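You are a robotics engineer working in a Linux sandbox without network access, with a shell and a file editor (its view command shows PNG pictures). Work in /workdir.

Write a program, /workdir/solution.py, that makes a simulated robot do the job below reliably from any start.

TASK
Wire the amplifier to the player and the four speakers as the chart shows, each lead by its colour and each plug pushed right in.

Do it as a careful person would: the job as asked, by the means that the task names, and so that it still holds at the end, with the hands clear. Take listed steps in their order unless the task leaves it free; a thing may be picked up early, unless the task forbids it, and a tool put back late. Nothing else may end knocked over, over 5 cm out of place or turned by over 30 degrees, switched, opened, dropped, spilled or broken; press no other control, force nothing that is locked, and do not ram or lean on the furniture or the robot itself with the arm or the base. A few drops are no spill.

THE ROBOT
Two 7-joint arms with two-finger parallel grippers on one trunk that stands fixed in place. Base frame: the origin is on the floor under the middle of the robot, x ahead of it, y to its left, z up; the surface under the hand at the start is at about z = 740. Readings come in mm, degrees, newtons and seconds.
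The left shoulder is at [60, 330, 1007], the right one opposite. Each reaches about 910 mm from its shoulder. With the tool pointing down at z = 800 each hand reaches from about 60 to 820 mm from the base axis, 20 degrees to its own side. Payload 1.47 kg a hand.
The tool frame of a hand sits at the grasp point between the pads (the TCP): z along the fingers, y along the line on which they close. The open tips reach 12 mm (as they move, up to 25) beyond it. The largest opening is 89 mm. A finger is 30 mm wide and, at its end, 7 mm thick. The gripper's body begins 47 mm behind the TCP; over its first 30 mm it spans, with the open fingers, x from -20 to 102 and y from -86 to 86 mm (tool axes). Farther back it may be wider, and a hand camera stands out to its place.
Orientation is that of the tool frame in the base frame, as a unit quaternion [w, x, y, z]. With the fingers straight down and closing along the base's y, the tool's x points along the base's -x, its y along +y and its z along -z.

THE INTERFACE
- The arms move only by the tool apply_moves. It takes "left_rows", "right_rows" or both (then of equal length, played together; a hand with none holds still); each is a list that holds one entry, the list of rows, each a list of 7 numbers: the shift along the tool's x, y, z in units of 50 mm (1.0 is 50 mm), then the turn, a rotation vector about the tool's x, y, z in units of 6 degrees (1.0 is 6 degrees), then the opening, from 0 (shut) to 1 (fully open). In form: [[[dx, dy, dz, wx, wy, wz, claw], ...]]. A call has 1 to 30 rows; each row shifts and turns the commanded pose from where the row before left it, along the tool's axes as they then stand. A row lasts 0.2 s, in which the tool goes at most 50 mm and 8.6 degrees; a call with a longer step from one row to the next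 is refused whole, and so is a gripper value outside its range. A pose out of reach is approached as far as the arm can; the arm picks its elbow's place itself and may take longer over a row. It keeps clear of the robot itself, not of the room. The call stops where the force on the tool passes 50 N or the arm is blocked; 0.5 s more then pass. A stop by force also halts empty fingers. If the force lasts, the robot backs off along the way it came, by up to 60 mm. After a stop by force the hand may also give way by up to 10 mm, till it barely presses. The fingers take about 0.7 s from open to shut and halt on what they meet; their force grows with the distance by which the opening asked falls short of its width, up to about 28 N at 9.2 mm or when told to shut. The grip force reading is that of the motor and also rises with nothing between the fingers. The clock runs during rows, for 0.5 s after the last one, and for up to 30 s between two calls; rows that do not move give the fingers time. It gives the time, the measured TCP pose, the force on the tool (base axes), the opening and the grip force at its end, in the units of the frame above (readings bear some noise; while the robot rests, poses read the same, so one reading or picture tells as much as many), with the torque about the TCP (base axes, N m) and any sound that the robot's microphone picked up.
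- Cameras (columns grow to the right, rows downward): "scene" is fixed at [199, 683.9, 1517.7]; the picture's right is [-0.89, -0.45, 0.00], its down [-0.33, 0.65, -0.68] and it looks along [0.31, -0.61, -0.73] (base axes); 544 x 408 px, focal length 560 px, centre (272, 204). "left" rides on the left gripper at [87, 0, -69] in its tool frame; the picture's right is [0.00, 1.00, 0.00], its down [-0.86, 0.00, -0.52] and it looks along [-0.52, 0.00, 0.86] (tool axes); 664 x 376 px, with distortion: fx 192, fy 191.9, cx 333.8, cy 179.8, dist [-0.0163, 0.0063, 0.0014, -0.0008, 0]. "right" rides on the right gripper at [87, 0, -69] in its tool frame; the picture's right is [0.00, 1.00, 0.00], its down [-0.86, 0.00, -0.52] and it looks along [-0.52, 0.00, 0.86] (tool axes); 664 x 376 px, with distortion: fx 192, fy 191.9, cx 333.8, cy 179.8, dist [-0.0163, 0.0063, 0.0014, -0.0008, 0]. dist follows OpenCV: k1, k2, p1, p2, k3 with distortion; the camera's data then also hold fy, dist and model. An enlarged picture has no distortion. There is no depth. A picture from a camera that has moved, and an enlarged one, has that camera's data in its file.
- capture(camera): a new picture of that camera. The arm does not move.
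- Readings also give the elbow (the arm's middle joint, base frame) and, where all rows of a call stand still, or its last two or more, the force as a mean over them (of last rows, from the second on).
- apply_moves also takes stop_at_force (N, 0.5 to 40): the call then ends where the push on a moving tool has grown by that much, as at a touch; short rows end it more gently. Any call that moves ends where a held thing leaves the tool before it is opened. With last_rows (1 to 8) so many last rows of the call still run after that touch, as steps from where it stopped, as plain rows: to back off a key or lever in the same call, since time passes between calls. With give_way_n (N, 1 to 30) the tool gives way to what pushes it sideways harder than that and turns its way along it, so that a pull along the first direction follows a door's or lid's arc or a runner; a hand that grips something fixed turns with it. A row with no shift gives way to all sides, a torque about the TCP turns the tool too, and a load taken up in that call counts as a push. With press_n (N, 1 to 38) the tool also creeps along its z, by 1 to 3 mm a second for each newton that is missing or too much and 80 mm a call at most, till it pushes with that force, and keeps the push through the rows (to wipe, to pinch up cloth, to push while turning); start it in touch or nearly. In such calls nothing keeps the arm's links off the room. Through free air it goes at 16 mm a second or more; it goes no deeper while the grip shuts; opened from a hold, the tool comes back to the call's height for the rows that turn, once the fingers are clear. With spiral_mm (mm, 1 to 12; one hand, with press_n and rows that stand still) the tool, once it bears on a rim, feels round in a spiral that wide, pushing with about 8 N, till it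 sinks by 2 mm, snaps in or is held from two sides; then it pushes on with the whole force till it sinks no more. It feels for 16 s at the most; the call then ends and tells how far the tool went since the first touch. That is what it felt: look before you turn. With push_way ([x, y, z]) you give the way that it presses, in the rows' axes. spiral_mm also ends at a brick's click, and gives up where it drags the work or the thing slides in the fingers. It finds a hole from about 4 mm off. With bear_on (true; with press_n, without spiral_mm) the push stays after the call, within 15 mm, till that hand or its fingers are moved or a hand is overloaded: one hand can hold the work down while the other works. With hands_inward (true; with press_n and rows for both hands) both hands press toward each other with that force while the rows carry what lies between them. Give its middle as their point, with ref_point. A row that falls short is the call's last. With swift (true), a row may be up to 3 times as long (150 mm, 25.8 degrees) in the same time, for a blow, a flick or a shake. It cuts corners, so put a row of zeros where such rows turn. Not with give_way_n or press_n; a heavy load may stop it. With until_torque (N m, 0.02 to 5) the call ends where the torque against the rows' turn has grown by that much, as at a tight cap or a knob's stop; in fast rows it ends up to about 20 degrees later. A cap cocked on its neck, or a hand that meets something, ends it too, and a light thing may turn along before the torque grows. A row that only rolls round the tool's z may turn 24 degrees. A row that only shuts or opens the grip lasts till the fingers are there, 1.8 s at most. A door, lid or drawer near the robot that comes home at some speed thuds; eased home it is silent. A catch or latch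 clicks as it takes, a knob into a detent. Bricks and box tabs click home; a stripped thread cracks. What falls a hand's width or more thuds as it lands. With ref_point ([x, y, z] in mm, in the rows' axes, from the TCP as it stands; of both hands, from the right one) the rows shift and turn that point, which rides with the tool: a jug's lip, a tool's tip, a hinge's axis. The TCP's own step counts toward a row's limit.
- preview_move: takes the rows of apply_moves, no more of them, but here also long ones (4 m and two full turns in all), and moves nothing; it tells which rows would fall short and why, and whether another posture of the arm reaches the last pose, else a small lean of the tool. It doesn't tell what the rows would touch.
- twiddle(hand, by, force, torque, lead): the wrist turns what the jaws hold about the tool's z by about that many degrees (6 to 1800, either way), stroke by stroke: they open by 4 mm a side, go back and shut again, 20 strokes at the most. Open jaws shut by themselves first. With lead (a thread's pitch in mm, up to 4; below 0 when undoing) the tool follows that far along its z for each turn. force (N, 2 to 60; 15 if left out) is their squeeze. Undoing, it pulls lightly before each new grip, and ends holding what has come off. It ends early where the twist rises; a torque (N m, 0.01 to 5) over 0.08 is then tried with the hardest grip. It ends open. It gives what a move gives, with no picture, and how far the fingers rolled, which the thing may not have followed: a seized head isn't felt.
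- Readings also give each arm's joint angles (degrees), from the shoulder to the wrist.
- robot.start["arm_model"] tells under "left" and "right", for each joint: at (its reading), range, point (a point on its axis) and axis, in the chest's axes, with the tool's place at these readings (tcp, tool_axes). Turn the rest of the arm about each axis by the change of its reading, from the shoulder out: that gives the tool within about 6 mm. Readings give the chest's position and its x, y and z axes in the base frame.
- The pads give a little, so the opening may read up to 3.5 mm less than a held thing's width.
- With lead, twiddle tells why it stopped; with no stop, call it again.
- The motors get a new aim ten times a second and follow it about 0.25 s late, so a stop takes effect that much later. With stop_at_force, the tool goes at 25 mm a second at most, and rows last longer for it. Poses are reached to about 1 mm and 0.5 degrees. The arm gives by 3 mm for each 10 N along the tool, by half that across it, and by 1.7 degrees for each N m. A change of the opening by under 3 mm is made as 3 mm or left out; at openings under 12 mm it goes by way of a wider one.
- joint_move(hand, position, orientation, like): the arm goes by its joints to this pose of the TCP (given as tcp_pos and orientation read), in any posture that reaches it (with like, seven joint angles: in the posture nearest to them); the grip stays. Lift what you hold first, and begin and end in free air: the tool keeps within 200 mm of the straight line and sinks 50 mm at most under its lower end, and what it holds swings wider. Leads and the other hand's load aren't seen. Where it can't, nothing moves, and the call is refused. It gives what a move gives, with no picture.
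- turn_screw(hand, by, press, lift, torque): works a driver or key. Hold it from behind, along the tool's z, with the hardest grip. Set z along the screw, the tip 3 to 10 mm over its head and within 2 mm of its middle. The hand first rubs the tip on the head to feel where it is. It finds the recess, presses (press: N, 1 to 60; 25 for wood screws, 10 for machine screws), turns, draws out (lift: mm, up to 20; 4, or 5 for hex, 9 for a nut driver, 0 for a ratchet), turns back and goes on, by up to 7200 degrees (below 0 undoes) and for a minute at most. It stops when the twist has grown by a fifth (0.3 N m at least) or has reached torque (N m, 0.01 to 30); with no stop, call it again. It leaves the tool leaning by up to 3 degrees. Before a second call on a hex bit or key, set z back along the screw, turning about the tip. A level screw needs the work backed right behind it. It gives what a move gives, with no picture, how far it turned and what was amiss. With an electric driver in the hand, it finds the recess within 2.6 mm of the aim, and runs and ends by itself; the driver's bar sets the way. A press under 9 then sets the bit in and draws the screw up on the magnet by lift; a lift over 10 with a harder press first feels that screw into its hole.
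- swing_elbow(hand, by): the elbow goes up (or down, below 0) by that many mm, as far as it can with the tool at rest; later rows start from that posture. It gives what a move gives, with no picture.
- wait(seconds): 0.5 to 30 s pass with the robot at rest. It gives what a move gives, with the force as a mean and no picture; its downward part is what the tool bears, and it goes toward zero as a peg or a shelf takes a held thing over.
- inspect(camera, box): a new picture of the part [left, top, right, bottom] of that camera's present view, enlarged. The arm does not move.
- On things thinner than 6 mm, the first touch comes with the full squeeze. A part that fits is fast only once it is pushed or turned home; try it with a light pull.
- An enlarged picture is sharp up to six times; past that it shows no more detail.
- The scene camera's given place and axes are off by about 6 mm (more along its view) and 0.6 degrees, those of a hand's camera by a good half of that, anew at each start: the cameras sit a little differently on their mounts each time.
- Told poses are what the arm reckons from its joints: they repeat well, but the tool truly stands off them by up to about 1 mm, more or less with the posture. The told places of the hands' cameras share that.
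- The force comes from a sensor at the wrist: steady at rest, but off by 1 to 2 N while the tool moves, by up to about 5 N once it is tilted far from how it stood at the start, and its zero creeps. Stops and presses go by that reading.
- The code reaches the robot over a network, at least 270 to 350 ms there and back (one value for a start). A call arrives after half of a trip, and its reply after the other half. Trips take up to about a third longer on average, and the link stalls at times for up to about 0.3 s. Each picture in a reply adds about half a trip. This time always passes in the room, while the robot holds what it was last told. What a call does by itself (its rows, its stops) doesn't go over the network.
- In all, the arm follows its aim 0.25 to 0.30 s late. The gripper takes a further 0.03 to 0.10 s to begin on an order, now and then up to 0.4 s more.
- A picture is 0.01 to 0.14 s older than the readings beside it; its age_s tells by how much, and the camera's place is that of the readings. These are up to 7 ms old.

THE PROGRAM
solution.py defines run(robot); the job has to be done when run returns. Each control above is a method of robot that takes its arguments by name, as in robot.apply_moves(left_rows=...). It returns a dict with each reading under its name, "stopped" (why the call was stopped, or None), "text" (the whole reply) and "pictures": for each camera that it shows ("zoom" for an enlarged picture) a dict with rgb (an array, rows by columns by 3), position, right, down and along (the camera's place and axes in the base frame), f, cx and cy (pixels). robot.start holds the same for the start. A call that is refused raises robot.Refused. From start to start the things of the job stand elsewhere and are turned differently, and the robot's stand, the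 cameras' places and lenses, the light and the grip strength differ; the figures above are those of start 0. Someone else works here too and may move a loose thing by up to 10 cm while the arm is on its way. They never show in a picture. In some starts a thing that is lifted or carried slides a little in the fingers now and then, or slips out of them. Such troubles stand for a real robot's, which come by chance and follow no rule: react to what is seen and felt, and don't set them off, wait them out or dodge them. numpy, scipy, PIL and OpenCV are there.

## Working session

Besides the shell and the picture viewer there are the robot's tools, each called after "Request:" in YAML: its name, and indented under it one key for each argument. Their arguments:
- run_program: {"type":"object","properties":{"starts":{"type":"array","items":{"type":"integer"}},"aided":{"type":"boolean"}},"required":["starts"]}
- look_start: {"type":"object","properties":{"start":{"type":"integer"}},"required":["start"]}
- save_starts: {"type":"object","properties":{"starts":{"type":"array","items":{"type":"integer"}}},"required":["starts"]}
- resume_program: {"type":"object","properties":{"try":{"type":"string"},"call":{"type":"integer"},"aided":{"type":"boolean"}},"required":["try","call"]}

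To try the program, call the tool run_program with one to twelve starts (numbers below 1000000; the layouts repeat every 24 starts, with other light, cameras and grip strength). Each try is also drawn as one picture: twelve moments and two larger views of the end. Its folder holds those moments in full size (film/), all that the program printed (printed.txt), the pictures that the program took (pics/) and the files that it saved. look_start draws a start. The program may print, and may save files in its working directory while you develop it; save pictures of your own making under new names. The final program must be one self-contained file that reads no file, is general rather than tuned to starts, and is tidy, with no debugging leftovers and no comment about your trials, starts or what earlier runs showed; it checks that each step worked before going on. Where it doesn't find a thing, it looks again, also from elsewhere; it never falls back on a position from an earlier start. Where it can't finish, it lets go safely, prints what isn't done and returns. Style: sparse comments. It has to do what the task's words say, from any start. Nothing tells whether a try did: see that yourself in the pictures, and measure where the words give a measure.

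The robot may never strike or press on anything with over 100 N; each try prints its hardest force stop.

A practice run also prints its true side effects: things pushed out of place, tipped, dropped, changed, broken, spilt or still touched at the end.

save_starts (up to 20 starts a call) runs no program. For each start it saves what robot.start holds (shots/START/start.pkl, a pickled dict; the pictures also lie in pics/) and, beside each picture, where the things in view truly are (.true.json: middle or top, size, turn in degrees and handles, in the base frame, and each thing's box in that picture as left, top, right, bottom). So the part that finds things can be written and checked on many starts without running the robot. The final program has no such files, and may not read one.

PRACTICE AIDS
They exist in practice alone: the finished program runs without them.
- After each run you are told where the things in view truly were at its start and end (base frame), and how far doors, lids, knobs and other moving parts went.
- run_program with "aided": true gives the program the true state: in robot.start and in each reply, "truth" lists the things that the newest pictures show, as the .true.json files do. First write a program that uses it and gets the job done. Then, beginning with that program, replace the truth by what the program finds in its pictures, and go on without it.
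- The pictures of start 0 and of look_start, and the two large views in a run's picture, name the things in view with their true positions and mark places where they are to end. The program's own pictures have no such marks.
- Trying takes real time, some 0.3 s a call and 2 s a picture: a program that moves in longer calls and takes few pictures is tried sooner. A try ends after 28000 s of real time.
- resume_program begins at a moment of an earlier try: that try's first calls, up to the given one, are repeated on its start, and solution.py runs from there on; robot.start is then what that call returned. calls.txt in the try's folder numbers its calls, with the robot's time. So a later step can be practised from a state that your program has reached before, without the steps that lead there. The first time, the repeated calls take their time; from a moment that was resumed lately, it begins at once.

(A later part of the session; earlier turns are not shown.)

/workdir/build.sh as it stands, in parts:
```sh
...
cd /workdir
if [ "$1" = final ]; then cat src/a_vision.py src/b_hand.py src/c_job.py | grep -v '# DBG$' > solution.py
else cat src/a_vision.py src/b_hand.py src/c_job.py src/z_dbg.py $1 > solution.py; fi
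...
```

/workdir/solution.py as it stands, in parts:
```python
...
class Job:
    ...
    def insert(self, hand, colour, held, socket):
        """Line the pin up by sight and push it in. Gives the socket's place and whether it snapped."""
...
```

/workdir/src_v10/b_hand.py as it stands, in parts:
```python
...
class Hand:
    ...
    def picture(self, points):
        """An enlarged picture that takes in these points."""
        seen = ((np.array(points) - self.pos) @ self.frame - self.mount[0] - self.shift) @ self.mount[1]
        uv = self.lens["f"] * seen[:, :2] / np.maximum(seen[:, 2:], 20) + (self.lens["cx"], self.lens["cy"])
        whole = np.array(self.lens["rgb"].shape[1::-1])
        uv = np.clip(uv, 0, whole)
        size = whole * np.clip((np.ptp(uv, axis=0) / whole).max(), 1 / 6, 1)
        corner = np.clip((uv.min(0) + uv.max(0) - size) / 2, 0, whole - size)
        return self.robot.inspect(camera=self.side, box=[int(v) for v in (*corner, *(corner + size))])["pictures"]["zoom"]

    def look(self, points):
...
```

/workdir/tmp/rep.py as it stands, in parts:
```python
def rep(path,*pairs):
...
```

```bash
cd /workdir && sed -n 280,540p solution.py
```

```text
    busy = np.abs(cv2.Laplacian(cv2.blur(top, (3, 3)), -1)) > 0.005
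    keep = (busy | (np.arange(top.size).reshape(top.shape) % 5 == 0)) & (back > 4)
    if label_only:
        keep = (np.abs(back - 26) < 11) & (np.abs(left) < 18)
    back, left, model = back[keep], left[keep], unit(top[keep] - top[keep].mean())
    z = TABLE + HEIGHT[guess.name]

    def score(trials):
        seen = view.sample(view.grey, np.array([Device(guess.name, *t).point(back, left, z) for t in trials]))
        seen -= seen.mean(1, keepdims=True)
        return seen @ model / (np.linalg.norm(seen, axis=1) + 1)

    best, quality = climb(score, (guess.x, guess.y, guess.yaw), (0.8, 0.8, 1.5), 6, 50)
    return Device(guess.name, *best), quality


def match_turned(plan, pattern, anchor, yaws, count, normalise=False):
    """The best matches of a pattern in a plan, as (value, row, column, yaw) of its anchor pixel."""
    reach = int(np.hypot(*np.maximum(anchor, np.subtract(pattern.shape, anchor)))) + 1
    best, best_yaw = np.full(plan.shape, -9, "f4"), np.zeros(plan.shape)
    for yaw in yaws:
        turn = cv2.getRotationMatrix2D(anchor[::-1], yaw, 1)
        turn[:, 2] += reach - np.array(anchor[::-1])
        kernel, mask = (cv2.warpAffine(a, turn, (2 * reach + 1,) * 2) for a in (pattern, np.ones_like(pattern)))
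        value = cv2.filter2D(plan, -1, kernel)
        if normalise:
            mean, square = (cv2.filter2D(a, -1, mask / pattern.size) for a in (plan, plan ** 2))
            value = (value / pattern.size - mean * pattern.mean()) / pattern.std()
            value /= np.sqrt(np.maximum(square - mean ** 2, 200))
        best_yaw[value > best] = yaw
        best = np.maximum(best, value)
    found = []
    for _ in range(count):
        row, col = np.unravel_index(best.argmax(), best.shape)
        found.append((float(best[row, col]), row, col, best_yaw[row, col]))
        cv2.circle(best, (int(col), int(row)), 30 if normalise else 11, -9, -1)
    return found


def find_devices(view, xs, ys, askew=48):
    """The devices whose tops show whole in the view: name -> (device, match)."""
    found = {}
    for kind in ("AMPLIFIER", "PLAYER", "RL"):
        top, z = top_pattern(kind), TABLE + HEIGHT[kind]
        anchor = ((top.shape[0] - 1) / 2, (top.shape[1] - 1) / 2)
        yaws, count = (range(-askew, askew + 1, 8), 4) if kind in SPEAKERS else (range(-30, 31, 4), 2)
        for value, row, col, yaw in match_turned(view.plan(view.grey, xs, ys, z), top, anchor, yaws, count, True):
            if value < 0.55:
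                break
            x, y, _ = np.array([xs[row], ys[col], 0]) - top.shape[0] / 2 * heading(yaw)
            device, quality = fit_device(view, Device(kind, x, y, yaw))
            if kind in SPEAKERS and quality > 0.7:
                labels = {name: fit_device(view, Device(name, device.x, device.y, device.yaw), True)[1]
                          for name in SPEAKERS}
                device.name = max(labels, key=labels.get)
                device, quality = fit_device(view, device)
                quality = min(quality, labels[device.name])
            whole = view.sees(device.point([5, 5, top.shape[0] - 12], [-30, 30, 0], z)).all()
            if whole and quality > max(0.76, found.get(device.name, (0, 0))[1]):
                found[device.name] = device, quality
    return found


@lru_cache(None)
def plug_pattern():
    ahead, side = np.mgrid[-40:31, -15:16]
    side = np.abs(side)
    parts = ((1.0, (np.abs(ahead) <= 12) & (side >= 2) & (side <= 4)),
             (0.25, (ahead <= -16) & (ahead >= -32) & (side <= 1)),
             (-0.5, (np.abs(ahead) <= 12) & (side >= 8) & (side <= 10)),
             (-0.3, (ahead <= -19) & (ahead >= -30) & (side >= 6) & (side <= 8)),
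             (-0.6, (ahead >= 17) & (ahead <= 24) & (side <= 4)))
    return np.float32(sum(weight * part / part.sum() for weight, part in parts))


def plug_likeness(view, own, maybe, poses):
    """About 1 where a pose (x, y, yaw) shows a barrel with a pin before it and a thin cable behind."""
    middle = np.c_[poses[:, :2], np.full(len(poses), TABLE + RADIUS)][:, None, None]
    ahead, left = (way(poses[:, 2])[:, None, None] for way in (heading, left_of))

    def strip(image, aheads, lefts):
        points = middle + np.array(aheads)[:, None, None] * ahead + np.array(lefts)[:, None] * left
        return np.where(view.sees(points) & (view.sample(view.open, points) > 0.5), view.sample(image, points), np.nan)

    barrel = strip(maybe, range(-9, 10, 2), (-4.2, 0, 4.2)).min(2)
    flanks = strip(own, range(-9, 10, 3), (-8.5, 8.5)).mean(1)
    shoulder = strip(own, (17, 19, 21), (-4, 0, 4)).max(2)
    glint = strip(view.grey / view.background, range(18, 26, 2), (-4.5, -1, 0, 1, 4.5))
    pin = np.minimum(np.abs(glint[..., 1:4] - glint[..., ::4].mean(2, keepdims=True)).max(2) / 0.15, 1)
    pin *= 1 - strip(maybe, range(18, 26, 2), [0])[..., 0]
    neck = strip(maybe, (-20, -23, -26), [0])[..., 0] - strip(own, (-20, -23, -26), (-6, 6)).mean(2)
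    parts = ((0.7, barrel, 0), (-0.35, shoulder, 1), (0.15, pin, 0), (0.18, neck, 0),
             (-0.2, flanks, 0), (-0.25, flanks.min(1, keepdims=True), 0))
    return sum(weight * np.nan_to_num(part, nan=unseen).mean(1) for weight, part, unseen in parts)


def find_plugs(view, colour, xs, ys):
    """Things shaped like a plug of that colour, best first, placed as if they lay on the table."""
    z, own = TABLE + RADIUS, view.silhouette(colour)
    maybe = np.maximum(own, 0.6 * view.inks(set(CHART) - {colour}))
    nudges = np.mgrid[-4:5, -4:5, -8:9:4].reshape(3, -1).T
    found, plugs = [], []
    for value, row, col, yaw in match_turned(view.plan(own, xs, ys, z), plug_pattern(), (40, 15), range(0, 360, 10), 8):
        if value > 0.3:
            poses = nudges + (xs[row], ys[col], yaw)
            scores = plug_likeness(view, own, maybe, poses)
            x, y, yaw = poses[scores.argmax()]
            found.append(Plug(np.array([x, y, z]), wrap(yaw), 0.0, scores.max()))
    for plug in sorted(found, key=lambda p: -p.score):
        if plug.score > 0.48 and all(other.distance(plug.pos) > 2 for other in plugs):
            plugs.append(plug)
    return plugs


def lies_under(view, colour, plug):
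    """Whether another lead crosses over the plug: it then shows on the plug and on both sides of it."""
    points = plug.strip(np.arange(-BOOT - 10, PIN_TIP + 10), (9, 0, -9))
    left, middle, right = view.sample(view.inks(set(CHART) - {colour}), points).T
    flanks = np.minimum(maximum_filter1d(left, 21), maximum_filter1d(right, 21))
    return np.minimum(middle, flanks)[10:-10].max() > 0.5


def crosses(view, colour, others):
    """Whether a lead meets any of the others."""
    return (maximum_filter(view.inks([colour]), 7) * view.inks(others)).sum() > 15


def follow_cable(view, colour, plug):
    """Points 5 mm apart along a plug's cable, as far as it shows (beam search)."""
    own, start = view.ink(colour), view.along_ray(plug.point(-BOOT), TABLE + 2)
    image, turns = np.maximum(own, 0.4 * view.inks(CHART)), np.arange(-30, 31, 7.5)
    paths, yaws, scores = start[None, None], np.array([plug.yaw + 180]), np.zeros(1)
    for _ in range(int(CABLE_LENGTH / 5)):
        yaws, paths = (yaws[:, None] + turns).ravel(), np.repeat(paths, len(turns), 0)
        heads = paths[:, -1] + 5 * heading(yaws)
        scores = (scores[:, None] - (turns / 45) ** 2).ravel() + view.sample(image, heads) * view.sees(heads)
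        order = np.argsort(-scores)
        _, distinct = np.unique(np.c_[heads[:, :2] // 1.5, yaws // 15][order], axis=0, return_index=True)
        best = order[np.sort(distinct)[:120]]
        paths, yaws, scores = np.concatenate([paths, heads[:, None]], 1)[best], yaws[best], scores[best]
    return paths[0, :np.cumsum(view.sample(own, paths[0]) * view.sees(paths[0]) - 0.4).argmax() + 1]


def snare_depth(view, colour, plug, wired):
    """For a plug within the loop of a wired lead: how far along its cable that lead lies over it. Else 0."""
    before = plug.pos + box(range(-190, -10), [0], [0])
    loops = [other for other in wired if view.sample(view.inks([other]), before).sum() > 1.5]
    if not loops:
        return 0
    path = follow_cable(view, colour, plug)[:22]
    near = np.linspace(path[:-1], path[1:], 5, False, axis=1).reshape(-1, 1, 3) + box((-1, 0, 1), (-1, 0, 1), [0])
    own, over = (view.sample(image, near).max(1) for image in (view.ink(colour), view.inks(loops)))
    return max(np.flatnonzero((over > 0.6) & (own < 0.45)) + 1, default=0)


def fit_cable(view, colour, guess):
    """The straight stretch of cable next to the guess."""
    ink, stretches = view.ink(colour), []
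    for left, turn in product(range(-10, 11), range(-20, 21, 5)):
        stretch = Plug(guess.point(0, left), guess.yaw + turn)
        stretch.score = view.sample(ink, stretch.strip(np.arange(-15, 16, 3), (-1, 0, 1))).mean() - abs(left) / 60
        stretches.append(stretch)
    return max(stretches, key=lambda stretch: stretch.score)


def barrel_outline(origin, trials):
    """Points on the barrel's outline as seen from origin, and the way out at each."""
    pos, axis = trials[:, None, :3], heading(trials[:, 3], trials[:, 4])[:, None]
    sight = unit(pos - origin)
    side = unit(np.cross(axis, sight))
    rise = np.cross(axis, side) * np.sign((axis * sight).sum(-1, keepdims=True))
    along = np.linspace(-11, 11, 10)[:, None]
    front, rear = np.linspace(-0.8, 0.8, 10)[:, None], np.array([-0.8, -0.72, 0.72, 0.8])[:, None]
    parts = [(along * axis + k * RADIUS * side, k * side) for k in (1, -1)]
    for end, across in ((1, front), (-1, rear)):
        rim = RADIUS * (across * side + end * np.sqrt(1 - across ** 2) * rise)
        parts.append((end * BARREL * axis + rim, end * axis))
    return (pos + np.concatenate([p for p, _ in parts], 1),
            np.concatenate([np.broadcast_to(n, p.shape) for p, n in parts], 1))


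def fit_plug(views, colour, guess, spread):
    inks = [view.ink(colour) for view in views]

    def score(trials, reach):
        total = -0.0002 * np.abs(trials[:, 4])
        for view, ink in zip(views, inks):
            points, out = barrel_outline(view.origin, trials)
            total += (view.sample(ink, points - reach * out) - view.sample(ink, points + reach * out)).mean(1)
        return total / len(views)

    best, _ = climb(lambda t: score(t, 1.6), (*guess.pos, guess.yaw, guess.pitch), spread)
    best, quality = climb(lambda t: score(t, 0.6), best, 0.35 * np.array(spread))
    return Plug(best[:3], wrap(best[3]), best[4], quality)


def crossing(lines):
    """The point nearest to lines given as (point, direction)."""
    weights = [np.eye(3) - np.outer(unit(d), unit(d)) for _, d in lines]
    return np.linalg.solve(sum(weights), sum(w @ p for w, (p, _) in zip(weights, lines)))


def triangulate(views, colour, sights):
    """A plug's pose from where it shows in two views."""
    pos = crossing([(view.origin, sight.pos - view.origin) for view, sight in zip(views, sights)])
    pos = views[1].along_ray(sights[1].pos, np.clip(pos[2], TABLE, TABLE + 50))
    return fit_plug(views, colour, Plug(pos, sights[1].yaw), (1.5, 1.5, 2.5, 4, 8))


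def fit_socket(view, guess, yaw, visible=None):
    """The middle of the ring near guess, on its level, and how clearly it shows.
    Without a test of what is visible, only the arc that a plug would leave free counts."""
    angles = np.linspace(0, 2 * np.pi, 48, endpoint=False)[:, None]
    spokes = np.cos(angles) * left_of(yaw) + np.sin(angles) * UP
    spokes, radii = np.vstack([spokes, spokes[::3]]), np.repeat([8.1, 2.8], [48, 16])[:, None]
    arc = (radii[:, 0] > RADIUS) & (spokes[:, 2] > -0.6)
    steps = np.array([heading(yaw), left_of(yaw)])
    image = np.log(view.grey + 10)

    def score(trials):
        middle = guess + (trials @ steps)[:, None]
        inner, ring, outer = (view.sample(image, middle + (radii + d) * spokes) for d in (-1.2, 0, 1.2))
        weight = visible(middle + radii * spokes) if visible else arc
        return (np.clip(ring - np.maximum(inner, outer), -0.1, 0.25) * weight).sum(-1) / (weight.sum(-1) + 8) / 0.25

    grid = np.mgrid[-12:12.1:0.6, -8:8.1:0.5].reshape(2, -1).T
    best, quality = climb(score, grid[score(grid).argmax()], (0.5, 0.4), 3, 60)
    return guess + best @ steps, quality


def cable_under(view, colour, ring):
    """Whether another lead runs along the panel under the plug in a socket."""
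    others = view.inks(set(CHART) - {colour})
    flanks = view.sample(others, ring + box([-2], (-12, -11, -10, 10, 11, 12), range(-14, 5))).reshape(2, 3, -1)
    on_top = view.sample(others, ring + box([-2], (-2, 0, 2), (3, 4, 5)))
    return flanks.mean(1).max(1).min() > 0.8 and on_top.mean() < 0.5


def barrel_end(view, colour, top, way, offsets):
    """How far along way from top the barrel's colour ends, seen against a dark panel."""
    a, b = view.chroma()
    hue = np.radians(HUES.get(colour, 0))
    image = 0.35 * view.grey + (colour != "white") * (a * np.cos(hue) + b * np.sin(hue))
    across = np.array([-2.8, -2.2, 2.2, 2.8])[:, None]
    rim = top + across * np.cross(UP, way) - across ** 2 / (2 * RADIUS) * UP
    before, after = (view.sample(image, rim + (offsets[:, None, None] + d) * way).mean(1) for d in (-0.8, 0.8))
    drop = (before - after) / (np.abs(before).max() + 5)
    return offsets[drop.argmax()], drop.max()


def pin_droop(view, front, yaw):
    """How far a held plug points down, from how little of its pin shows beyond the barrel's front."""
    slant, whole = np.arcsin(unit(view.origin - front)[2]), PIN_TIP - BARREL + 0.4
    lengths = np.arange(whole, RADIUS / np.tan(slant) + 0.7, -0.2)[::-1]
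    image = view.sample(np.log(view.grey + 10), Plug(front, yaw).strip(lengths, np.arange(-2.4, 2.5, 0.3)))
    shading = np.abs(image[:, 2:] - image[:, :-2]).clip(0, 0.2).mean(1)
    shown = lengths[np.cumsum(np.minimum(shading - 0.03, 0.03)).argmax()]
    return np.degrees(slant - np.arcsin(shown / whole * np.sin(slant)))


# ------------------------------------------------------------------- hands
```

```bash
cd /workdir && python - <<'E'
import sys; sys.path.insert(0,'tmp')
from rep import rep
rep('src/b_hand.py','''        return self.robot.inspect(camera=self.side, box=[int(v) for v in (*corner, *(corner + size))])["pictures"]["zoom"]
''','''        part = [int(v) for v in (*corner, *(corner + size))]
        return self.robot.inspect(camera=self.side, box=part)["pictures"]["zoom"]
''')
E
./build.sh final && awk 'length>120{print FNR": "length}' solution.py; sed -n 758,772p solution.py; cp solution.py final_v1.py; md5sum solution.py
```

```text
1627 solution.py
            self.move(pos, self.easy_yaw(pos, self.yaw), 0, 0)

    def picture(self, points):
        """An enlarged picture that takes in these points."""
        seen = ((np.array(points) - self.pos) @ self.frame - self.mount[0] - self.shift) @ self.mount[1]
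        uv = self.lens["f"] * seen[:, :2] / np.maximum(seen[:, 2:], 20) + (self.lens["cx"], self.lens["cy"])
        whole = np.array(self.lens["rgb"].shape[1::-1])
        uv = np.clip(uv, 0, whole)
        size = whole * np.clip((np.ptp(uv, axis=0) / whole).max(), 1 / 6, 1)
        corner = np.clip((uv.min(0) + uv.max(0) - size) / 2, 0, whole - size)
        part = [int(v) for v in (*corner, *(corner + size))]
        return self.robot.inspect(camera=self.side, box=part)["pictures"]["zoom"]

    def look(self, points):
        picture = self.picture(points)
7996d442134fde0c7bacc8f01c0853d4  solution.py
```

Request:
run_program:
  starts: [151,152,153,154,155,156,157,158,159,160,161,162]

```text
start 151: the program ran to its end; ended at 1637 s after 772 calls; force stops 0; side effects: none; picture: runs/044_start151/film.png
truly, at the start (base frame, mm): white audio lead middle [395.0, 231.0, 743.0]; white jack plug middle [396.0, 132.0, 746.0], turned 170.0 degrees; white jack plug middle [360.0, 138.0, 746.0], turned 170.0 degrees; red audio lead middle [488.0, -75.0, 743.0]; red jack plug middle [504.0, 24.0, 746.0], turned 1.0 degrees; red jack plug middle [468.0, 23.0, 746.0], turned -179.0 degrees; green audio lead middle [321.0, 276.0, 743.0]; green jack plug middle [317.0, 177.0, 746.0], turned 167.0 degrees; green jack plug middle [282.0, 185.0, 746.0], turned 167.0 degrees; blue audio lead middle [448.0, 300.0, 755.0]; blue jack plug middle [496.0, 256.0, 746.0], turned -163.0 degrees; blue jack plug middle [461.0, 245.0, 746.0], turned 18.0 degrees; yellow audio lead middle [450.0, 12.0, 742.0]; yellow jack plug middle [489.0, 115.0, 746.0], turned 21.0 degrees; yellow jack plug middle [456.0, 102.0, 746.0], turned -159.0 degrees; purple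 audio lead middle [322.0, -55.0, 742.0]
truly, at the end (base frame, mm): white audio lead middle [447.0, 57.0, 768.0]; white jack plug middle [524.0, 160.0, 785.0], turned 130.0 degrees; white jack plug middle [524.0, -47.0, 785.0], turned -91.0 degrees; red audio lead middle [447.0, 14.0, 768.0]; red jack plug middle [524.0, 118.0, 785.0], turned -92.0 degrees; red jack plug middle [524.0, -91.0, 785.0], turned -92.0 degrees; green audio lead middle [439.0, 333.0, 774.0]; green jack plug middle [524.0, 422.0, 785.0], turned -98.0 degrees; green jack plug middle [524.0, 244.0, 785.0], turned -90.0 degrees; blue audio lead middle [471.0, 264.0, 781.0]; blue jack plug middle [524.0, 334.0, 785.0], turned 92.0 degrees; blue jack plug middle [524.0, 202.0, 785.0], turned 90.0 degrees; yellow audio lead middle [448.0, -44.0, 766.0]; yellow jack plug middle [524.0, -180.0, 785.0], turned 89.0 degrees; yellow jack plug middle [524.0, 76.0, 785.0], turned 77.0 degrees; purple audio lead middle [435.0, -118.0, 764.0]

start 152: the program ran to its end; ended at 1187 s after 567 calls; force stops 0; side effects: none; picture: runs/044_start152/film.png
truly, at the start (base frame, mm): white audio lead middle [389.0, 326.0, 743.0]; white jack plug middle [453.0, 250.0, 746.0], turned -149.0 degrees; white jack plug middle [423.0, 232.0, 746.0], turned -153.0 degrees; red audio lead middle [494.0, -96.0, 743.0]; red jack plug middle [519.0, 1.0, 746.0], turned -4.0 degrees; red jack plug middle [483.0, 4.0, 746.0], turned 177.0 degrees; green audio lead middle [371.0, 326.0, 745.0]; green jack plug middle [370.0, 224.0, 746.0], turned -111.0 degrees; green jack plug middle [334.0, 237.0, 746.0], turned -11.0 degrees; blue audio lead middle [537.0, 197.0, 743.0]; blue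 jack plug middle [511.0, 101.0, 746.0], turned 149.0 degrees; blue jack plug middle [480.0, 119.0, 746.0], turned -32.0 degrees; yellow audio lead middle [383.0, -26.0, 744.0]; yellow jack plug middle [380.0, 86.0, 746.0], turned 14.0 degrees; yellow jack plug middle [344.0, 80.0, 746.0], turned 12.0 degrees; purple audio lead middle [418.0, -125.0, 743.0]
truly, at the end (base frame, mm): white audio lead middle [495.0, 56.0, 769.0]; white jack plug middle [574.0, 158.0, 785.0], turned 106.0 degrees; white jack plug middle [574.0, -47.0, 785.0], turned -91.0 degrees; red audio lead middle [496.0, 10.0, 767.0]; red jack plug middle [574.0, -91.0, 785.0], turned 25.0 degrees; red jack plug middle [574.0, 116.0, 785.0], turned -89.0 degrees; green audio lead middle [490.0, 331.0, 770.0]; green jack plug middle [574.0, 418.0, 785.0], turned -100.0 degrees; green jack plug middle [574.0, 242.0, 785.0], turned -91.0 degrees; blue audio lead middle [485.0, 262.0, 764.0]; blue jack plug middle [574.0, 328.0, 785.0], turned -111.0 degrees; blue jack plug middle [574.0, 200.0, 785.0], turned -91.0 degrees; yellow audio lead middle [492.0, -45.0, 761.0]; yellow jack plug middle [574.0, -176.0, 785.0], turned -89.0 degrees; yellow jack plug middle [574.0, 74.0, 785.0], turned -89.0 degrees; purple audio lead middle [527.0, -129.0, 780.0]

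start 153: the program ran to its end; ended at 1647 s after 777 calls; force stops 0; side effects: none; picture: runs/044_start153/film.png
truly, at the start (base frame, mm): white audio lead middle [394.0, 264.0, 743.0]; white jack plug middle [398.0, 165.0, 746.0], turned 173.0 degrees; white jack plug middle [363.0, 170.0, 746.0], turned 172.0 degrees; red audio lead middle [494.0, 5.0, 743.0]; red jack plug middle [483.0, 104.0, 746.0], turned 19.0 degrees; red jack plug middle [449.0, 93.0, 746.0], turned -161.0 degrees; green audio lead middle [274.0, 375.0, 743.0]; green jack plug middle [317.0, 286.0, 746.0], turned -165.0 degrees; green jack plug middle [282.0, 277.0, 746.0], turned -165.0 degrees; blue audio lead middle [465.0, 318.0, 743.0]; blue jack plug middle [482.0, 221.0, 746.0], turned -179.0 degrees; blue jack plug middle [446.0, 222.0, 746.0], turned -179.0 degrees; yellow audio lead middle [412.0, -15.0, 742.0]; yellow jack plug middle [406.0, 97.0, 746.0], turned 12.0 degrees; yellow jack plug middle [371.0, 89.0, 746.0], turned -167.0 degrees; purple audio lead middle [319.0, -68.0, 742.0]
truly, at the end (base frame, mm): white audio lead middle [446.0, 123.0, 782.0]; white jack plug middle [524.0, 224.0, 785.0], turned -90.0 degrees; white jack plug middle [524.0, 17.0, 785.0], turned -91.0 degrees; red audio lead middle [455.0, 72.0, 769.0]; red jack plug middle [524.0, 182.0, 785.0], turned -86.0 degrees; red jack plug middle [524.0, -27.0, 785.0], turned -90.0 degrees; green audio lead middle [441.0, 398.0, 767.0]; green jack plug middle [524.0, 484.0, 785.0], turned -90.0 degrees; green jack plug middle [524.0, 308.0, 785.0], turned -91.0 degrees; blue audio lead middle [442.0, 325.0, 768.0]; blue jack plug middle [524.0, 266.0, 785.0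], turned -91.0 degrees; blue jack plug middle [524.0, 385.0, 785.0], turned -90.0 degrees; yellow audio lead middle [440.0, 14.0, 772.0]; yellow jack plug middle [524.0, 140.0, 785.0], turned 91.0 degrees; yellow jack plug middle [524.0, -120.0, 785.0], turned 91.0 degrees; purple audio lead middle [441.0, -63.0, 769.0]
Setback: the plug has shifted in the fingers

start 154: the program ran to its end; ended at 1240 s after 569 calls; force stops 0; side effects: none; picture: runs/044_start154/film.png
truly, at the start (base frame, mm): white audio lead middle [310.0, 296.0, 743.0]; white jack plug middle [348.0, 204.0, 746.0], turned -168.0 degrees; white jack plug middle [313.0, 196.0, 746.0], turned -168.0 degrees; red audio lead middle [388.0, -53.0, 744.0]; red jack plug middle [424.0, 41.0, 746.0], turned 171.0 degrees; red jack plug middle [388.0, 47.0, 746.0], turned 168.0 degrees; green audio lead middle [237.0, 230.0, 743.0]; green jack plug middle [267.0, 136.0, 746.0], turned -173.0 degrees; green jack plug middle [231.0, 131.0, 746.0], turned -173.0 degrees; blue audio lead middle [425.0, 251.0, 743.0]; blue jack plug middle [435.0, 153.0, 746.0], turned 176.0 degrees; blue jack plug middle [399.0, 156.0, 746.0], turned 177.0 degrees; yellow audio lead middle [360.0, 11.0, 742.0]; yellow jack plug middle [364.0, 123.0, 746.0], turned 7.0 degrees; yellow jack plug middle [328.0, 118.0, 746.0], turned -172.0 degrees; purple audio lead middle [281.0, -90.0, 742.0]
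truly, at the end (base frame, mm): white audio lead middle [395.0, 59.0, 767.0]; white jack plug middle [474.0, 158.0, 785.0], turned 93.0 degrees; white jack plug middle [474.0, -42.0, 785.0], turned -91.0 degrees; red audio lead middle [395.0, 13.0, 764.0]; red jack plug middle [474.0, -86.0, 785.0], turned 87.0 degrees; red jack plug middle [474.0, 116.0, 785.0], turned -89.0 degrees; green audio lead middle [390.0, 333.0, 770.0]; green jack plug middle [474.0, 421.0, 785.0], turned -91.0 degrees; green jack plug middle [474.0, 242.0, 785.0], turned -92.0 degrees; blue audio lead middle [386.0, 267.0, 764.0]; blue jack plug middle [474.0, 331.0, 785.0], turned -90.0 degrees; blue jack plug middle [474.0, 200.0, 785.0], turned -91.0 degrees; yellow audio lead middle [424.0, -57.0, 778.0]; yellow jack plug middle [474.0, -179.0, 785.0], turned 88.0 degrees; yellow jack plug middle [474.0, 74.0, 785.0], turned -82.0 degrees; purple audio lead middle [390.0, -125.0, 765.0]

start 155: the program ran to its end; ended at 1165 s after 584 calls; force stops 0; side effects: none; picture: runs/044_start155/film.png
truly, at the start (base frame, mm): white audio lead middle [451.0, 398.0, 743.0]; white jack plug middle [442.0, 299.0, 746.0], turned -112.0 degrees; white jack plug middle [407.0, 308.0, 746.0], turned 164.0 degrees; red audio lead middle [478.0, 59.0, 747.0]; red jack plug middle [520.0, 149.0, 746.0], turned -16.0 degrees; red jack plug middle [485.0, 159.0, 746.0], turned 166.0 degrees; green audio lead middle [446.0, 287.0, 743.0]; green jack plug middle [415.0, 194.0, 746.0], turned 151.0 degrees; green jack plug middle [384.0, 211.0, 746.0], turned 151.0 degrees; blue audio lead middle [526.0, 358.0, 743.0]; blue jack plug middle [527.0, 258.0, 746.0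], turned 159.0 degrees; blue jack plug middle [494.0, 271.0, 746.0], turned -21.0 degrees; yellow audio lead middle [469.0, -47.0, 742.0]; yellow jack plug middle [456.0, 65.0, 746.0], turned 16.0 degrees; yellow jack plug middle [421.0, 55.0, 746.0], turned -164.0 degrees; purple audio lead middle [367.0, -43.0, 742.0]
truly, at the end (base frame, mm): white audio lead middle [496.0, 159.0, 770.0]; white jack plug middle [574.0, 256.0, 785.0], turned -90.0 degrees; white jack plug middle [574.0, 56.0, 785.0], turned -90.0 degrees; red audio lead middle [494.0, 112.0, 765.0]; red jack plug middle [574.0, 12.0, 785.0], turned 68.0 degrees; red jack plug middle [574.0, 214.0, 785.0], turned -89.0 degrees; green audio lead middle [518.0, 433.0, 771.0]; green jack plug middle [573.0, 519.0, 785.0], turned 93.0 degrees; green jack plug middle [574.0, 340.0, 785.0], turned -103.0 degrees; blue audio lead middle [515.0, 393.0, 788.0]; blue jack plug middle [574.0, 420.0, 785.0], turned 99.0 degrees; blue jack plug middle [574.0, 298.0, 785.0], turned 90.0 degrees; yellow audio lead middle [489.0, 46.0, 763.0]; yellow jack plug middle [574.0, -78.0, 785.0], turned -89.0 degrees; yellow jack plug middle [574.0, 172.0, 785.0], turned -89.0 degrees; purple audio lead middle [490.0, -27.0, 766.0]

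start 156: the program ran to its end; ended at 1152 s after 562 calls; force stops 0; side effects: none; picture: runs/044_start156/film.png
truly, at the start (base frame, mm): white audio lead middle [322.0, 318.0, 743.0]; white jack plug middle [354.0, 224.0, 746.0], turned -171.0 degrees; white jack plug middle [318.0, 219.0, 746.0], turned -171.0 degrees; red audio lead middle [447.0, 39.0, 743.0]; red jack plug middle [457.0, 139.0, 746.0], turned 6.0 degrees; red jack plug middle [422.0, 135.0, 746.0], turned -174.0 degrees; green audio lead middle [261.0, 423.0, 743.0]; green jack plug middle [284.0, 327.0, 746.0], turned -177.0 degrees; green jack plug middle [248.0, 325.0, 746.0], turned -177.0 degrees; blue audio lead middle [402.0, 434.0, 743.0]; blue jack plug middle [422.0, 338.0, 746.0], turned -177.0 degrees; blue jack plug middle [386.0, 337.0, 746.0], turned -177.0 degrees; yellow audio lead middle [243.0, 98.0, 742.0]; yellow jack plug middle [276.0, 205.0, 746.0], turned 168.0 degrees; yellow jack plug middle [240.0, 210.0, 746.0], turned 173.0 degrees; purple audio lead middle [318.0, 18.0, 742.0]
truly, at the end (base frame, mm): white audio lead middle [396.0, 153.0, 770.0]; white jack plug middle [474.0, 257.0, 785.0], turned 143.0 degrees; white jack plug middle [474.0, 48.0, 785.0], turned -91.0 degrees; red audio lead middle [416.0, 110.0, 777.0]; red jack plug middle [474.0, 4.0, 785.0], turned 92.0 degrees; red jack plug middle [474.0, 215.0, 785.0], turned -90.0 degrees; green audio lead middle [391.0, 434.0, 770.0]; green jack plug middle [474.0, 523.0, 785.0], turned -98.0 degrees; green jack plug middle [474.0, 341.0, 785.0], turned -91.0 degrees; blue audio lead middle [386.0, 365.0, 764.0]; blue jack plug middle [474.0, 429.0, 785.0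], turned 110.0 degrees; blue jack plug middle [474.0, 299.0, 785.0], turned -91.0 degrees; yellow audio lead middle [414.0, 29.0, 770.0]; yellow jack plug middle [474.0, -79.0, 785.0], turned 70.0 degrees; yellow jack plug middle [474.0, 173.0, 785.0], turned -89.0 degrees; purple audio lead middle [419.0, -25.0, 774.0]

start 157: the program ran to its end; ended at 1252 s after 581 calls; force stops 0; side effects: none; picture: runs/044_start157/film.png
truly, at the start (base frame, mm): white audio lead middle [352.0, 301.0, 743.0]; white jack plug middle [354.0, 202.0, 746.0], turned 171.0 degrees; white jack plug middle [318.0, 208.0, 746.0], turned 171.0 degrees; red audio lead middle [327.0, -7.0, 743.0]; red jack plug middle [345.0, 91.0, 746.0], turned 0.0 degrees; red jack plug middle [309.0, 91.0, 746.0], turned -180.0 degrees; green audio lead middle [258.0, 267.0, 743.0]; green jack plug middle [260.0, 168.0, 746.0], turned 171.0 degrees; green jack plug middle [225.0, 175.0, 746.0], turned 171.0 degrees; blue audio lead middle [432.0, 126.0, 746.0]; blue jack plug middle [423.0, 32.0, 746.0], turned 173.0 degrees; blue jack plug middle [387.0, 36.0, 746.0], turned 173.0 degrees; yellow audio lead middle [435.0, 8.0, 742.0]; yellow jack plug middle [430.0, 122.0, 746.0], turned 20.0 degrees; yellow jack plug middle [397.0, 110.0, 746.0], turned -162.0 degrees; purple audio lead middle [224.0, -175.0, 742.0]
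truly, at the end (base frame, mm): white audio lead middle [397.0, 64.0, 766.0]; white jack plug middle [474.0, 166.0, 785.0], turned 97.0 degrees; white jack plug middle [474.0, -39.0, 785.0], turned -92.0 degrees; red audio lead middle [399.0, 25.0, 769.0]; red jack plug middle [474.0, -83.0, 785.0], turned 69.0 degrees; red jack plug middle [474.0, 124.0, 785.0], turned -89.0 degrees; green audio lead middle [392.0, 340.0, 765.0]; green jack plug middle [474.0, 427.0, 785.0], turned 93.0 degrees; green jack plug middle [474.0, 250.0, 785.0], turned -90.0 degrees; blue audio lead middle [444.0, 270.0, 758.0]; blue jack plug middle [474.0, 330.0, 785.0], turned -91.0 degrees; blue jack plug middle [474.0, 208.0, 785.0], turned -90.0 degrees; yellow audio lead middle [420.0, -47.0, 778.0]; yellow jack plug middle [474.0, -171.0, 785.0], turned 89.0 degrees; yellow jack plug middle [474.0, 82.0, 785.0], turned 85.0 degrees; purple audio lead middle [390.0, -117.0, 764.0]

start 158: the program ran to its end; ended at 1812 s after 873 calls; force stops 0; side effects: none; picture: runs/044_start158/film.png
truly, at the start (base frame, mm): white audio lead middle [319.0, 192.0, 745.0]; white jack plug middle [348.0, 94.0, 746.0], turned -172.0 degrees; white jack plug middle [304.0, 94.0, 746.0], turned -164.0 degrees; red audio lead middle [397.0, -46.0, 744.0]; red jack plug middle [430.0, 46.0, 746.0], turned 163.0 degrees; red jack plug middle [396.0, 56.0, 746.0], turned 163.0 degrees; green audio lead middle [300.0, 196.0, 744.0]; green jack plug middle [265.0, 102.0, 746.0], turned -34.0 degrees; green jack plug middle [233.0, 125.0, 746.0], turned -30.0 degrees; blue audio lead middle [434.0, 255.0, 743.0]; blue jack plug middle [419.0, 156.0, 746.0], turned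 152.0 degrees; blue jack plug middle [387.0, 173.0, 746.0], turned -28.0 degrees; yellow audio lead middle [391.0, -173.0, 742.0]; yellow jack plug middle [364.0, -64.0, 746.0], turned 22.0 degrees; yellow jack plug middle [331.0, -78.0, 746.0], turned -157.0 degrees; purple audio lead middle [279.0, -111.0, 742.0]
truly, at the end (base frame, mm): white audio lead middle [400.0, 56.0, 766.0]; white jack plug middle [474.0, 158.0, 785.0], turned 149.0 degrees; white jack plug middle [474.0, -42.0, 785.0], turned -90.0 degrees; red audio lead middle [431.0, -2.0, 774.0]; red jack plug middle [474.0, 116.0, 785.0], turned -89.0 degrees; red jack plug middle [474.0, -86.0, 785.0], turned -90.0 degrees; green audio lead middle [444.0, 352.0, 782.0]; green jack plug middle [474.0, 243.0, 785.0], turned -91.0 degrees; green jack plug middle [473.0, 425.0, 785.0], turned -91.0 degrees; blue audio lead middle [386.0, 261.0, 764.0]; blue jack plug middle [474.0, 332.0, 785.0], turned -115.0 degrees; blue jack plug middle [474.0, 201.0, 785.0], turned -91.0 degrees; yellow audio lead middle [420.0, -56.0, 768.0]; yellow jack plug middle [474.0, -181.0, 785.0], turned -90.0 degrees; yellow jack plug middle [474.0, 74.0, 785.0], turned -89.0 degrees; purple audio lead middle [387.0, -121.0, 764.0]
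Setback: the pin did not find its socket
Setback: the right hand was held up
Setback: no loose green plug in sight
Setback: no loose green plug in sight

start 159: the program ran to its end; ended at 1390 s after 650 calls; force stops 0; side effects: none; picture: runs/044_start159/film.png
truly, at the start (base frame, mm): white audio lead middle [351.0, 320.0, 743.0]; white jack plug middle [365.0, 220.0, 746.0], turned 174.0 degrees; white jack plug middle [329.0, 224.0, 746.0], turned 174.0 degrees; red audio lead middle [414.0, -110.0, 743.0]; red jack plug middle [418.0, -10.0, 746.0], turned 8.0 degrees; red jack plug middle [383.0, -15.0, 746.0], turned -172.0 degrees; green audio lead middle [315.0, 196.0, 743.0]; green jack plug middle [320.0, 97.0, 746.0], turned 172.0 degrees; green jack plug middle [284.0, 102.0, 746.0], turned 172.0 degrees; blue audio lead middle [414.0, 188.0, 743.0]; blue jack plug middle [404.0, 90.0, 746.0], turned 165.0 degrees; blue jack plug middle [370.0, 100.0, 746.0], turned 165.0 degrees; yellow audio lead middle [351.0, -87.0, 744.0]; yellow jack plug middle [371.0, 17.0, 746.0], turned 2.0 degrees; yellow jack plug middle [341.0, 29.0, 746.0], turned -177.0 degrees; purple audio lead middle [315.0, -83.0, 744.0]
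truly, at the end (base frame, mm): white audio lead middle [395.0, 63.0, 771.0]; white jack plug middle [474.0, 162.0, 785.0], turned -90.0 degrees; white jack plug middle [474.0, -38.0, 785.0], turned -91.0 degrees; red audio lead middle [395.0, 18.0, 765.0]; red jack plug middle [474.0, -82.0, 785.0], turned 69.0 degrees; red jack plug middle [474.0, 120.0, 785.0], turned -89.0 degrees; green audio lead middle [391.0, 339.0, 770.0]; green jack plug middle [474.0, 430.0, 785.0], turned 95.0 degrees; green jack plug middle [474.0, 246.0, 785.0], turned -91.0 degrees; blue audio lead middle [386.0, 272.0, 764.0]; blue jack plug middle [474.0, 339.0, 785.0], turned 98.0 degrees; blue jack plug middle [474.0, 204.0, 785.0], turned -91.0 degrees; yellow audio lead middle [393.0, -55.0, 766.0]; yellow jack plug middle [474.0, -182.0, 785.0], turned -83.0 degrees; yellow jack plug middle [474.0, 78.0, 785.0], turned -89.0 degrees; purple audio lead middle [388.0, -118.0, 765.0]
Setback: the plug has shifted in the fingers

start 160: the program ran to its end; ended at 1115 s after 525 calls; force stops 0; side effects: none; picture: runs/044_start160/film.png
truly, at the start (base frame, mm): white audio lead middle [323.0, 331.0, 743.0]; white jack plug middle [351.0, 235.0, 746.0], turned -174.0 degrees; white jack plug middle [315.0, 232.0, 746.0], turned 6.0 degrees; red audio lead middle [374.0, -107.0, 743.0]; red jack plug middle [424.0, -20.0, 746.0], turned -20.0 degrees; red jack plug middle [390.0, -8.0, 746.0], turned 161.0 degrees; green audio lead middle [298.0, 225.0, 743.0]; green jack plug middle [308.0, 125.0, 746.0], turned 156.0 degrees; green jack plug middle [275.0, 140.0, 746.0], turned -169.0 degrees; blue audio lead middle [383.0, 185.0, 743.0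]; blue jack plug middle [431.0, 105.0, 746.0], turned -147.0 degrees; blue jack plug middle [401.0, 86.0, 746.0], turned 33.0 degrees; yellow audio lead middle [313.0, -101.0, 742.0]; yellow jack plug middle [348.0, 6.0, 746.0], turned -13.0 degrees; yellow jack plug middle [314.0, 12.0, 746.0], turned 171.0 degrees; purple audio lead middle [250.0, -82.0, 742.0]
truly, at the end (base frame, mm): white audio lead middle [406.0, 69.0, 770.0]; white jack plug middle [474.0, -41.0, 785.0], turned -92.0 degrees; white jack plug middle [474.0, 176.0, 785.0], turned -90.0 degrees; red audio lead middle [399.0, 24.0, 765.0]; red jack plug middle [474.0, -85.0, 785.0], turned 38.0 degrees; red jack plug middle [474.0, 133.0, 785.0], turned -89.0 degrees; green audio lead middle [391.0, 336.0, 769.0]; green jack plug middle [474.0, 426.0, 785.0], turned 102.0 degrees; green jack plug middle [474.0, 260.0, 785.0], turned -91.0 degrees; blue audio lead middle [385.0, 286.0, 765.0]; blue jack plug middle [474.0, 333.0, 785.0], turned -104.0 degrees; blue jack plug middle [474.0, 218.0, 785.0], turned -91.0 degrees; yellow audio lead middle [396.0, -45.0, 765.0]; yellow jack plug middle [474.0, -181.0, 785.0], turned -84.0 degrees; yellow jack plug middle [474.0, 91.0, 785.0], turned -89.0 degrees; purple audio lead middle [394.0, -113.0, 766.0]

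start 161: the program ran to its end; ended at 1122 s after 516 calls; force stops 0; side effects: none; picture: runs/044_start161/film.png
truly, at the start (base frame, mm): white audio lead middle [435.0, 261.0, 743.0]; white jack plug middle [441.0, 161.0, 746.0], turned -2.0 degrees; white jack plug middle [408.0, 167.0, 746.0], turned 172.0 degrees; red audio lead middle [507.0, -52.0, 743.0]; red jack plug middle [532.0, 45.0, 746.0], turned -5.0 degrees; red jack plug middle [497.0, 48.0, 746.0], turned 176.0 degrees; green audio lead middle [380.0, 206.0, 743.0]; green jack plug middle [370.0, 109.0, 746.0], turned -27.0 degrees; green jack plug middle [335.0, 117.0, 746.0], turned 162.0 degrees; blue audio lead middle [522.0, 236.0, 743.0]; blue jack plug middle [519.0, 137.0, 746.0], turned 169.0 degrees; blue jack plug middle [484.0, 145.0, 746.0], turned 169.0 degrees; yellow audio lead middle [441.0, -123.0, 742.0]; yellow jack plug middle [458.0, -11.0, 746.0], turned 1.0 degrees; yellow jack plug middle [422.0, -12.0, 746.0], turned -178.0 degrees; purple audio lead middle [311.0, -121.0, 741.0]
truly, at the end (base frame, mm): white audio lead middle [495.0, 66.0, 768.0]; white jack plug middle [574.0, 166.0, 785.0], turned 123.0 degrees; white jack plug middle [574.0, -36.0, 785.0], turned -92.0 degrees; red audio lead middle [496.0, 22.0, 765.0]; red jack plug middle [574.0, -80.0, 785.0], turned 89.0 degrees; red jack plug middle [574.0, 124.0, 785.0], turned -89.0 degrees; green audio lead middle [489.0, 337.0, 770.0]; green jack plug middle [574.0, 421.0, 785.0], turned -106.0 degrees; green jack plug middle [574.0, 251.0, 785.0], turned -91.0 degrees; blue audio lead middle [484.0, 268.0, 764.0]; blue jack plug middle [574.0, 327.0, 785.0],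 turned -111.0 degrees; blue jack plug middle [574.0, 209.0, 785.0], turned -91.0 degrees; yellow audio lead middle [494.0, -50.0, 764.0]; yellow jack plug middle [574.0, -182.0, 785.0], turned -88.0 degrees; yellow jack plug middle [574.0, 82.0, 785.0], turned -89.0 degrees; purple audio lead middle [490.0, -117.0, 766.0]

start 162: the program ran to its end; ended at 1420 s after 664 calls; force stops 0; side effects: none; picture: runs/044_start162/film.png
truly, at the start (base frame, mm): white audio lead middle [428.0, 261.0, 743.0]; white jack plug middle [442.0, 162.0, 746.0], turned 178.0 degrees; white jack plug middle [406.0, 164.0, 746.0], turned 178.0 degrees; red audio lead middle [495.0, -73.0, 743.0]; red jack plug middle [529.0, 22.0, 746.0], turned -10.0 degrees; red jack plug middle [494.0, 27.0, 746.0], turned 171.0 degrees; green audio lead middle [368.0, 228.0, 743.0]; green jack plug middle [373.0, 130.0, 746.0], turned 172.0 degrees; green jack plug middle [337.0, 135.0, 746.0], turned 172.0 degrees; blue audio lead middle [514.0, 299.0, 743.0]; blue jack plug middle [537.0, 204.0, 746.0], turned -176.0 degrees; blue jack plug middle [501.0, 202.0, 746.0], turned -176.0 degrees; yellow audio lead middle [434.0, -91.0, 742.0]; yellow jack plug middle [445.0, 21.0, 746.0], turned 3.0 degrees; yellow jack plug middle [409.0, 19.0, 746.0], turned -176.0 degrees; purple audio lead middle [330.0, -122.0, 742.0]
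truly, at the end (base frame, mm): white audio lead middle [497.0, 54.0, 772.0]; white jack plug middle [574.0, 159.0, 785.0], turned -92.0 degrees; white jack plug middle [574.0, -52.0, 785.0], turned -90.0 degrees; red audio lead middle [509.0, 10.0, 773.0]; red jack plug middle [574.0, 117.0, 785.0], turned -90.0 degrees; red jack plug middle [574.0, -96.0, 785.0], turned -89.0 degrees; green audio lead middle [492.0, 336.0, 768.0]; green jack plug middle [574.0, 425.0, 785.0], turned -92.0 degrees; green jack plug middle [574.0, 243.0, 785.0], turned -92.0 degrees; blue audio lead middle [495.0, 260.0, 767.0]; blue jack plug middle [574.0, 201.0, 785.0], turned -91.0 degrees; blue jack plug middle [574.0, 322.0, 785.0], turned 91.0 degrees; yellow audio lead middle [492.0, -55.0, 765.0]; yellow jack plug middle [574.0, -185.0, 785.0], turned 82.0 degrees; yellow jack plug middle [574.0, 75.0, 785.0], turned -89.0 degrees; purple audio lead middle [490.0, -127.0, 766.0]
```

```bash
cd /workdir; for d in runs/044_*; do echo "$d: $(ls $d | tr '\n' ' ') pics=$(ls $d/pics 2>/dev/null| wc -l)"; cat $d/printed.txt; done; ls runs/044_start158/film; ls runs/044_start158/pics | tail -8; tail -12 runs/044_start158/calls.txt | cut -c1-200
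```

```text
runs/044_start151: calls.txt film film.png pics printed.txt solution.py  pics=478
runs/044_start152: calls.txt film film.png pics printed.txt solution.py  pics=342
runs/044_start153: calls.txt film film.png pics printed.txt solution.py  pics=486
Setback: the plug has shifted in the fingers
runs/044_start154: calls.txt film film.png pics printed.txt solution.py  pics=336
runs/044_start155: calls.txt film film.png pics printed.txt solution.py  pics=366
runs/044_start156: calls.txt film film.png pics printed.txt solution.py  pics=342
runs/044_start157: calls.txt film film.png pics printed.txt solution.py  pics=340
runs/044_start158: calls.txt film film.png pics printed.txt solution.py  pics=546
Setback: the pin did not find its socket
Setback: the right hand was held up
Setback: no loose green plug in sight
Setback: no loose green plug in sight
runs/044_start159: calls.txt film film.png pics printed.txt solution.py  pics=394
Setback: the plug has shifted in the fingers
runs/044_start160: calls.txt film film.png pics printed.txt solution.py  pics=318
runs/044_start161: calls.txt film film.png pics printed.txt solution.py  pics=318
runs/044_start162: calls.txt film film.png pics printed.txt solution.py  pics=402
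00_0s.png
01_58s.png
02_107s.png
03_160s.png
04_261s.png
05_412s.png
06_637s.png
07_834s.png
08_1036s.png
09_1215s.png
10_1502s.png
11_1812s.png
929_zoom.json
929_zoom.png
931_zoom.json
931_zoom.png
933_zoom.json
933_zoom.png
937_zoom.json
937_zoom.png
862 1793.2 s inspect
863 1794.5 s apply_moves
864 1794.8 s inspect
865 1796.0 s apply_moves
866 1796.3 s inspect
867 1798.7 s apply_moves
868 1799.0 s inspect
869 1800.5 s apply_moves
870 1806.4 s joint_move
871 1808.6 s apply_moves
872 1808.8 s inspect
873 1811.7 s apply_moves
```

View /workdir/runs/044_start158/film.png

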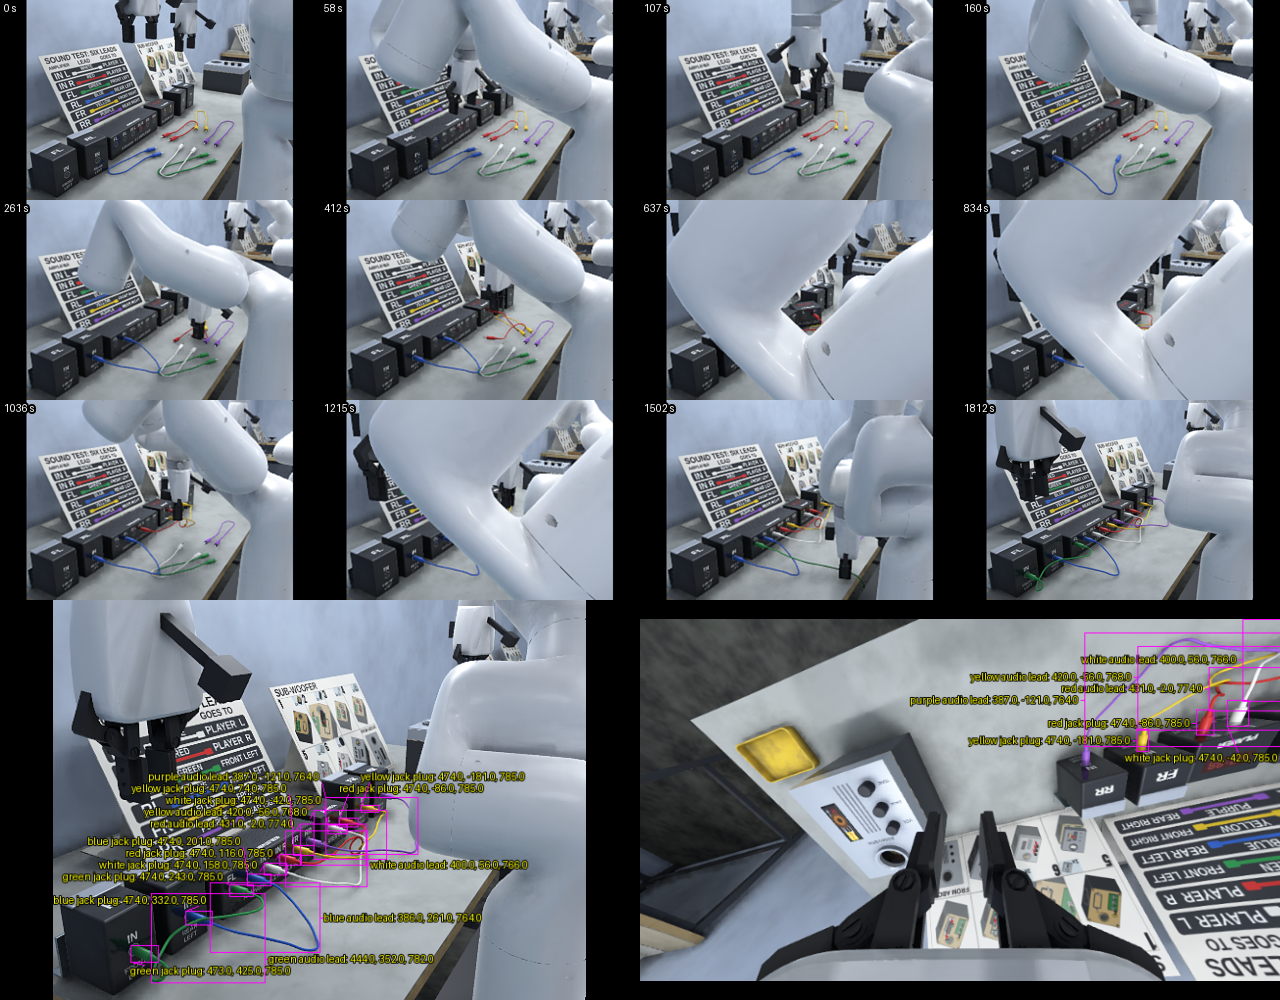

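```bash
cd /workdir && cat > tmp/fin.py <<'E'
import glob,sys,cv2,numpy as np
runs=sorted(glob.glob('runs/%s_*'%sys.argv[1]))
tiles=[]
for r in runs:
    ps=sorted(glob.glob(r+'/pics/*_zoom.png'),key=lambda p:int(p.split('/')[-1].split('_')[0]))[-12:]
    row=[]
    for i in (0,4,11):
        im=cv2.imread(ps[i]); h,w=im.shape[:2]
        im=im[:, w//2-int(h*0.42):w//2+int(h*0.42)]
        im=cv2.resize(im,(252,300),interpolation=cv2.INTER_AREA)
        im=np.uint8(255*(im/255.)**0.75)
        cv2.putText(im,r[-3:],(3,16),0,0.55,(0,255,255),2)
        row.append(im)
    tiles.append(np.hstack(row))
for k in range(0,len(tiles),6):
    t=tiles[k:k+6]
    while len(t)%2: t.append(0*t[0])
    cv2.imwrite('tmp/fin%d.png'%(k//6),np.vstack([np.hstack(t[i:i+2]) for i in range(0,len(t),2)]))
E
python tmp/fin.py 044
```

```text
(no output)
```

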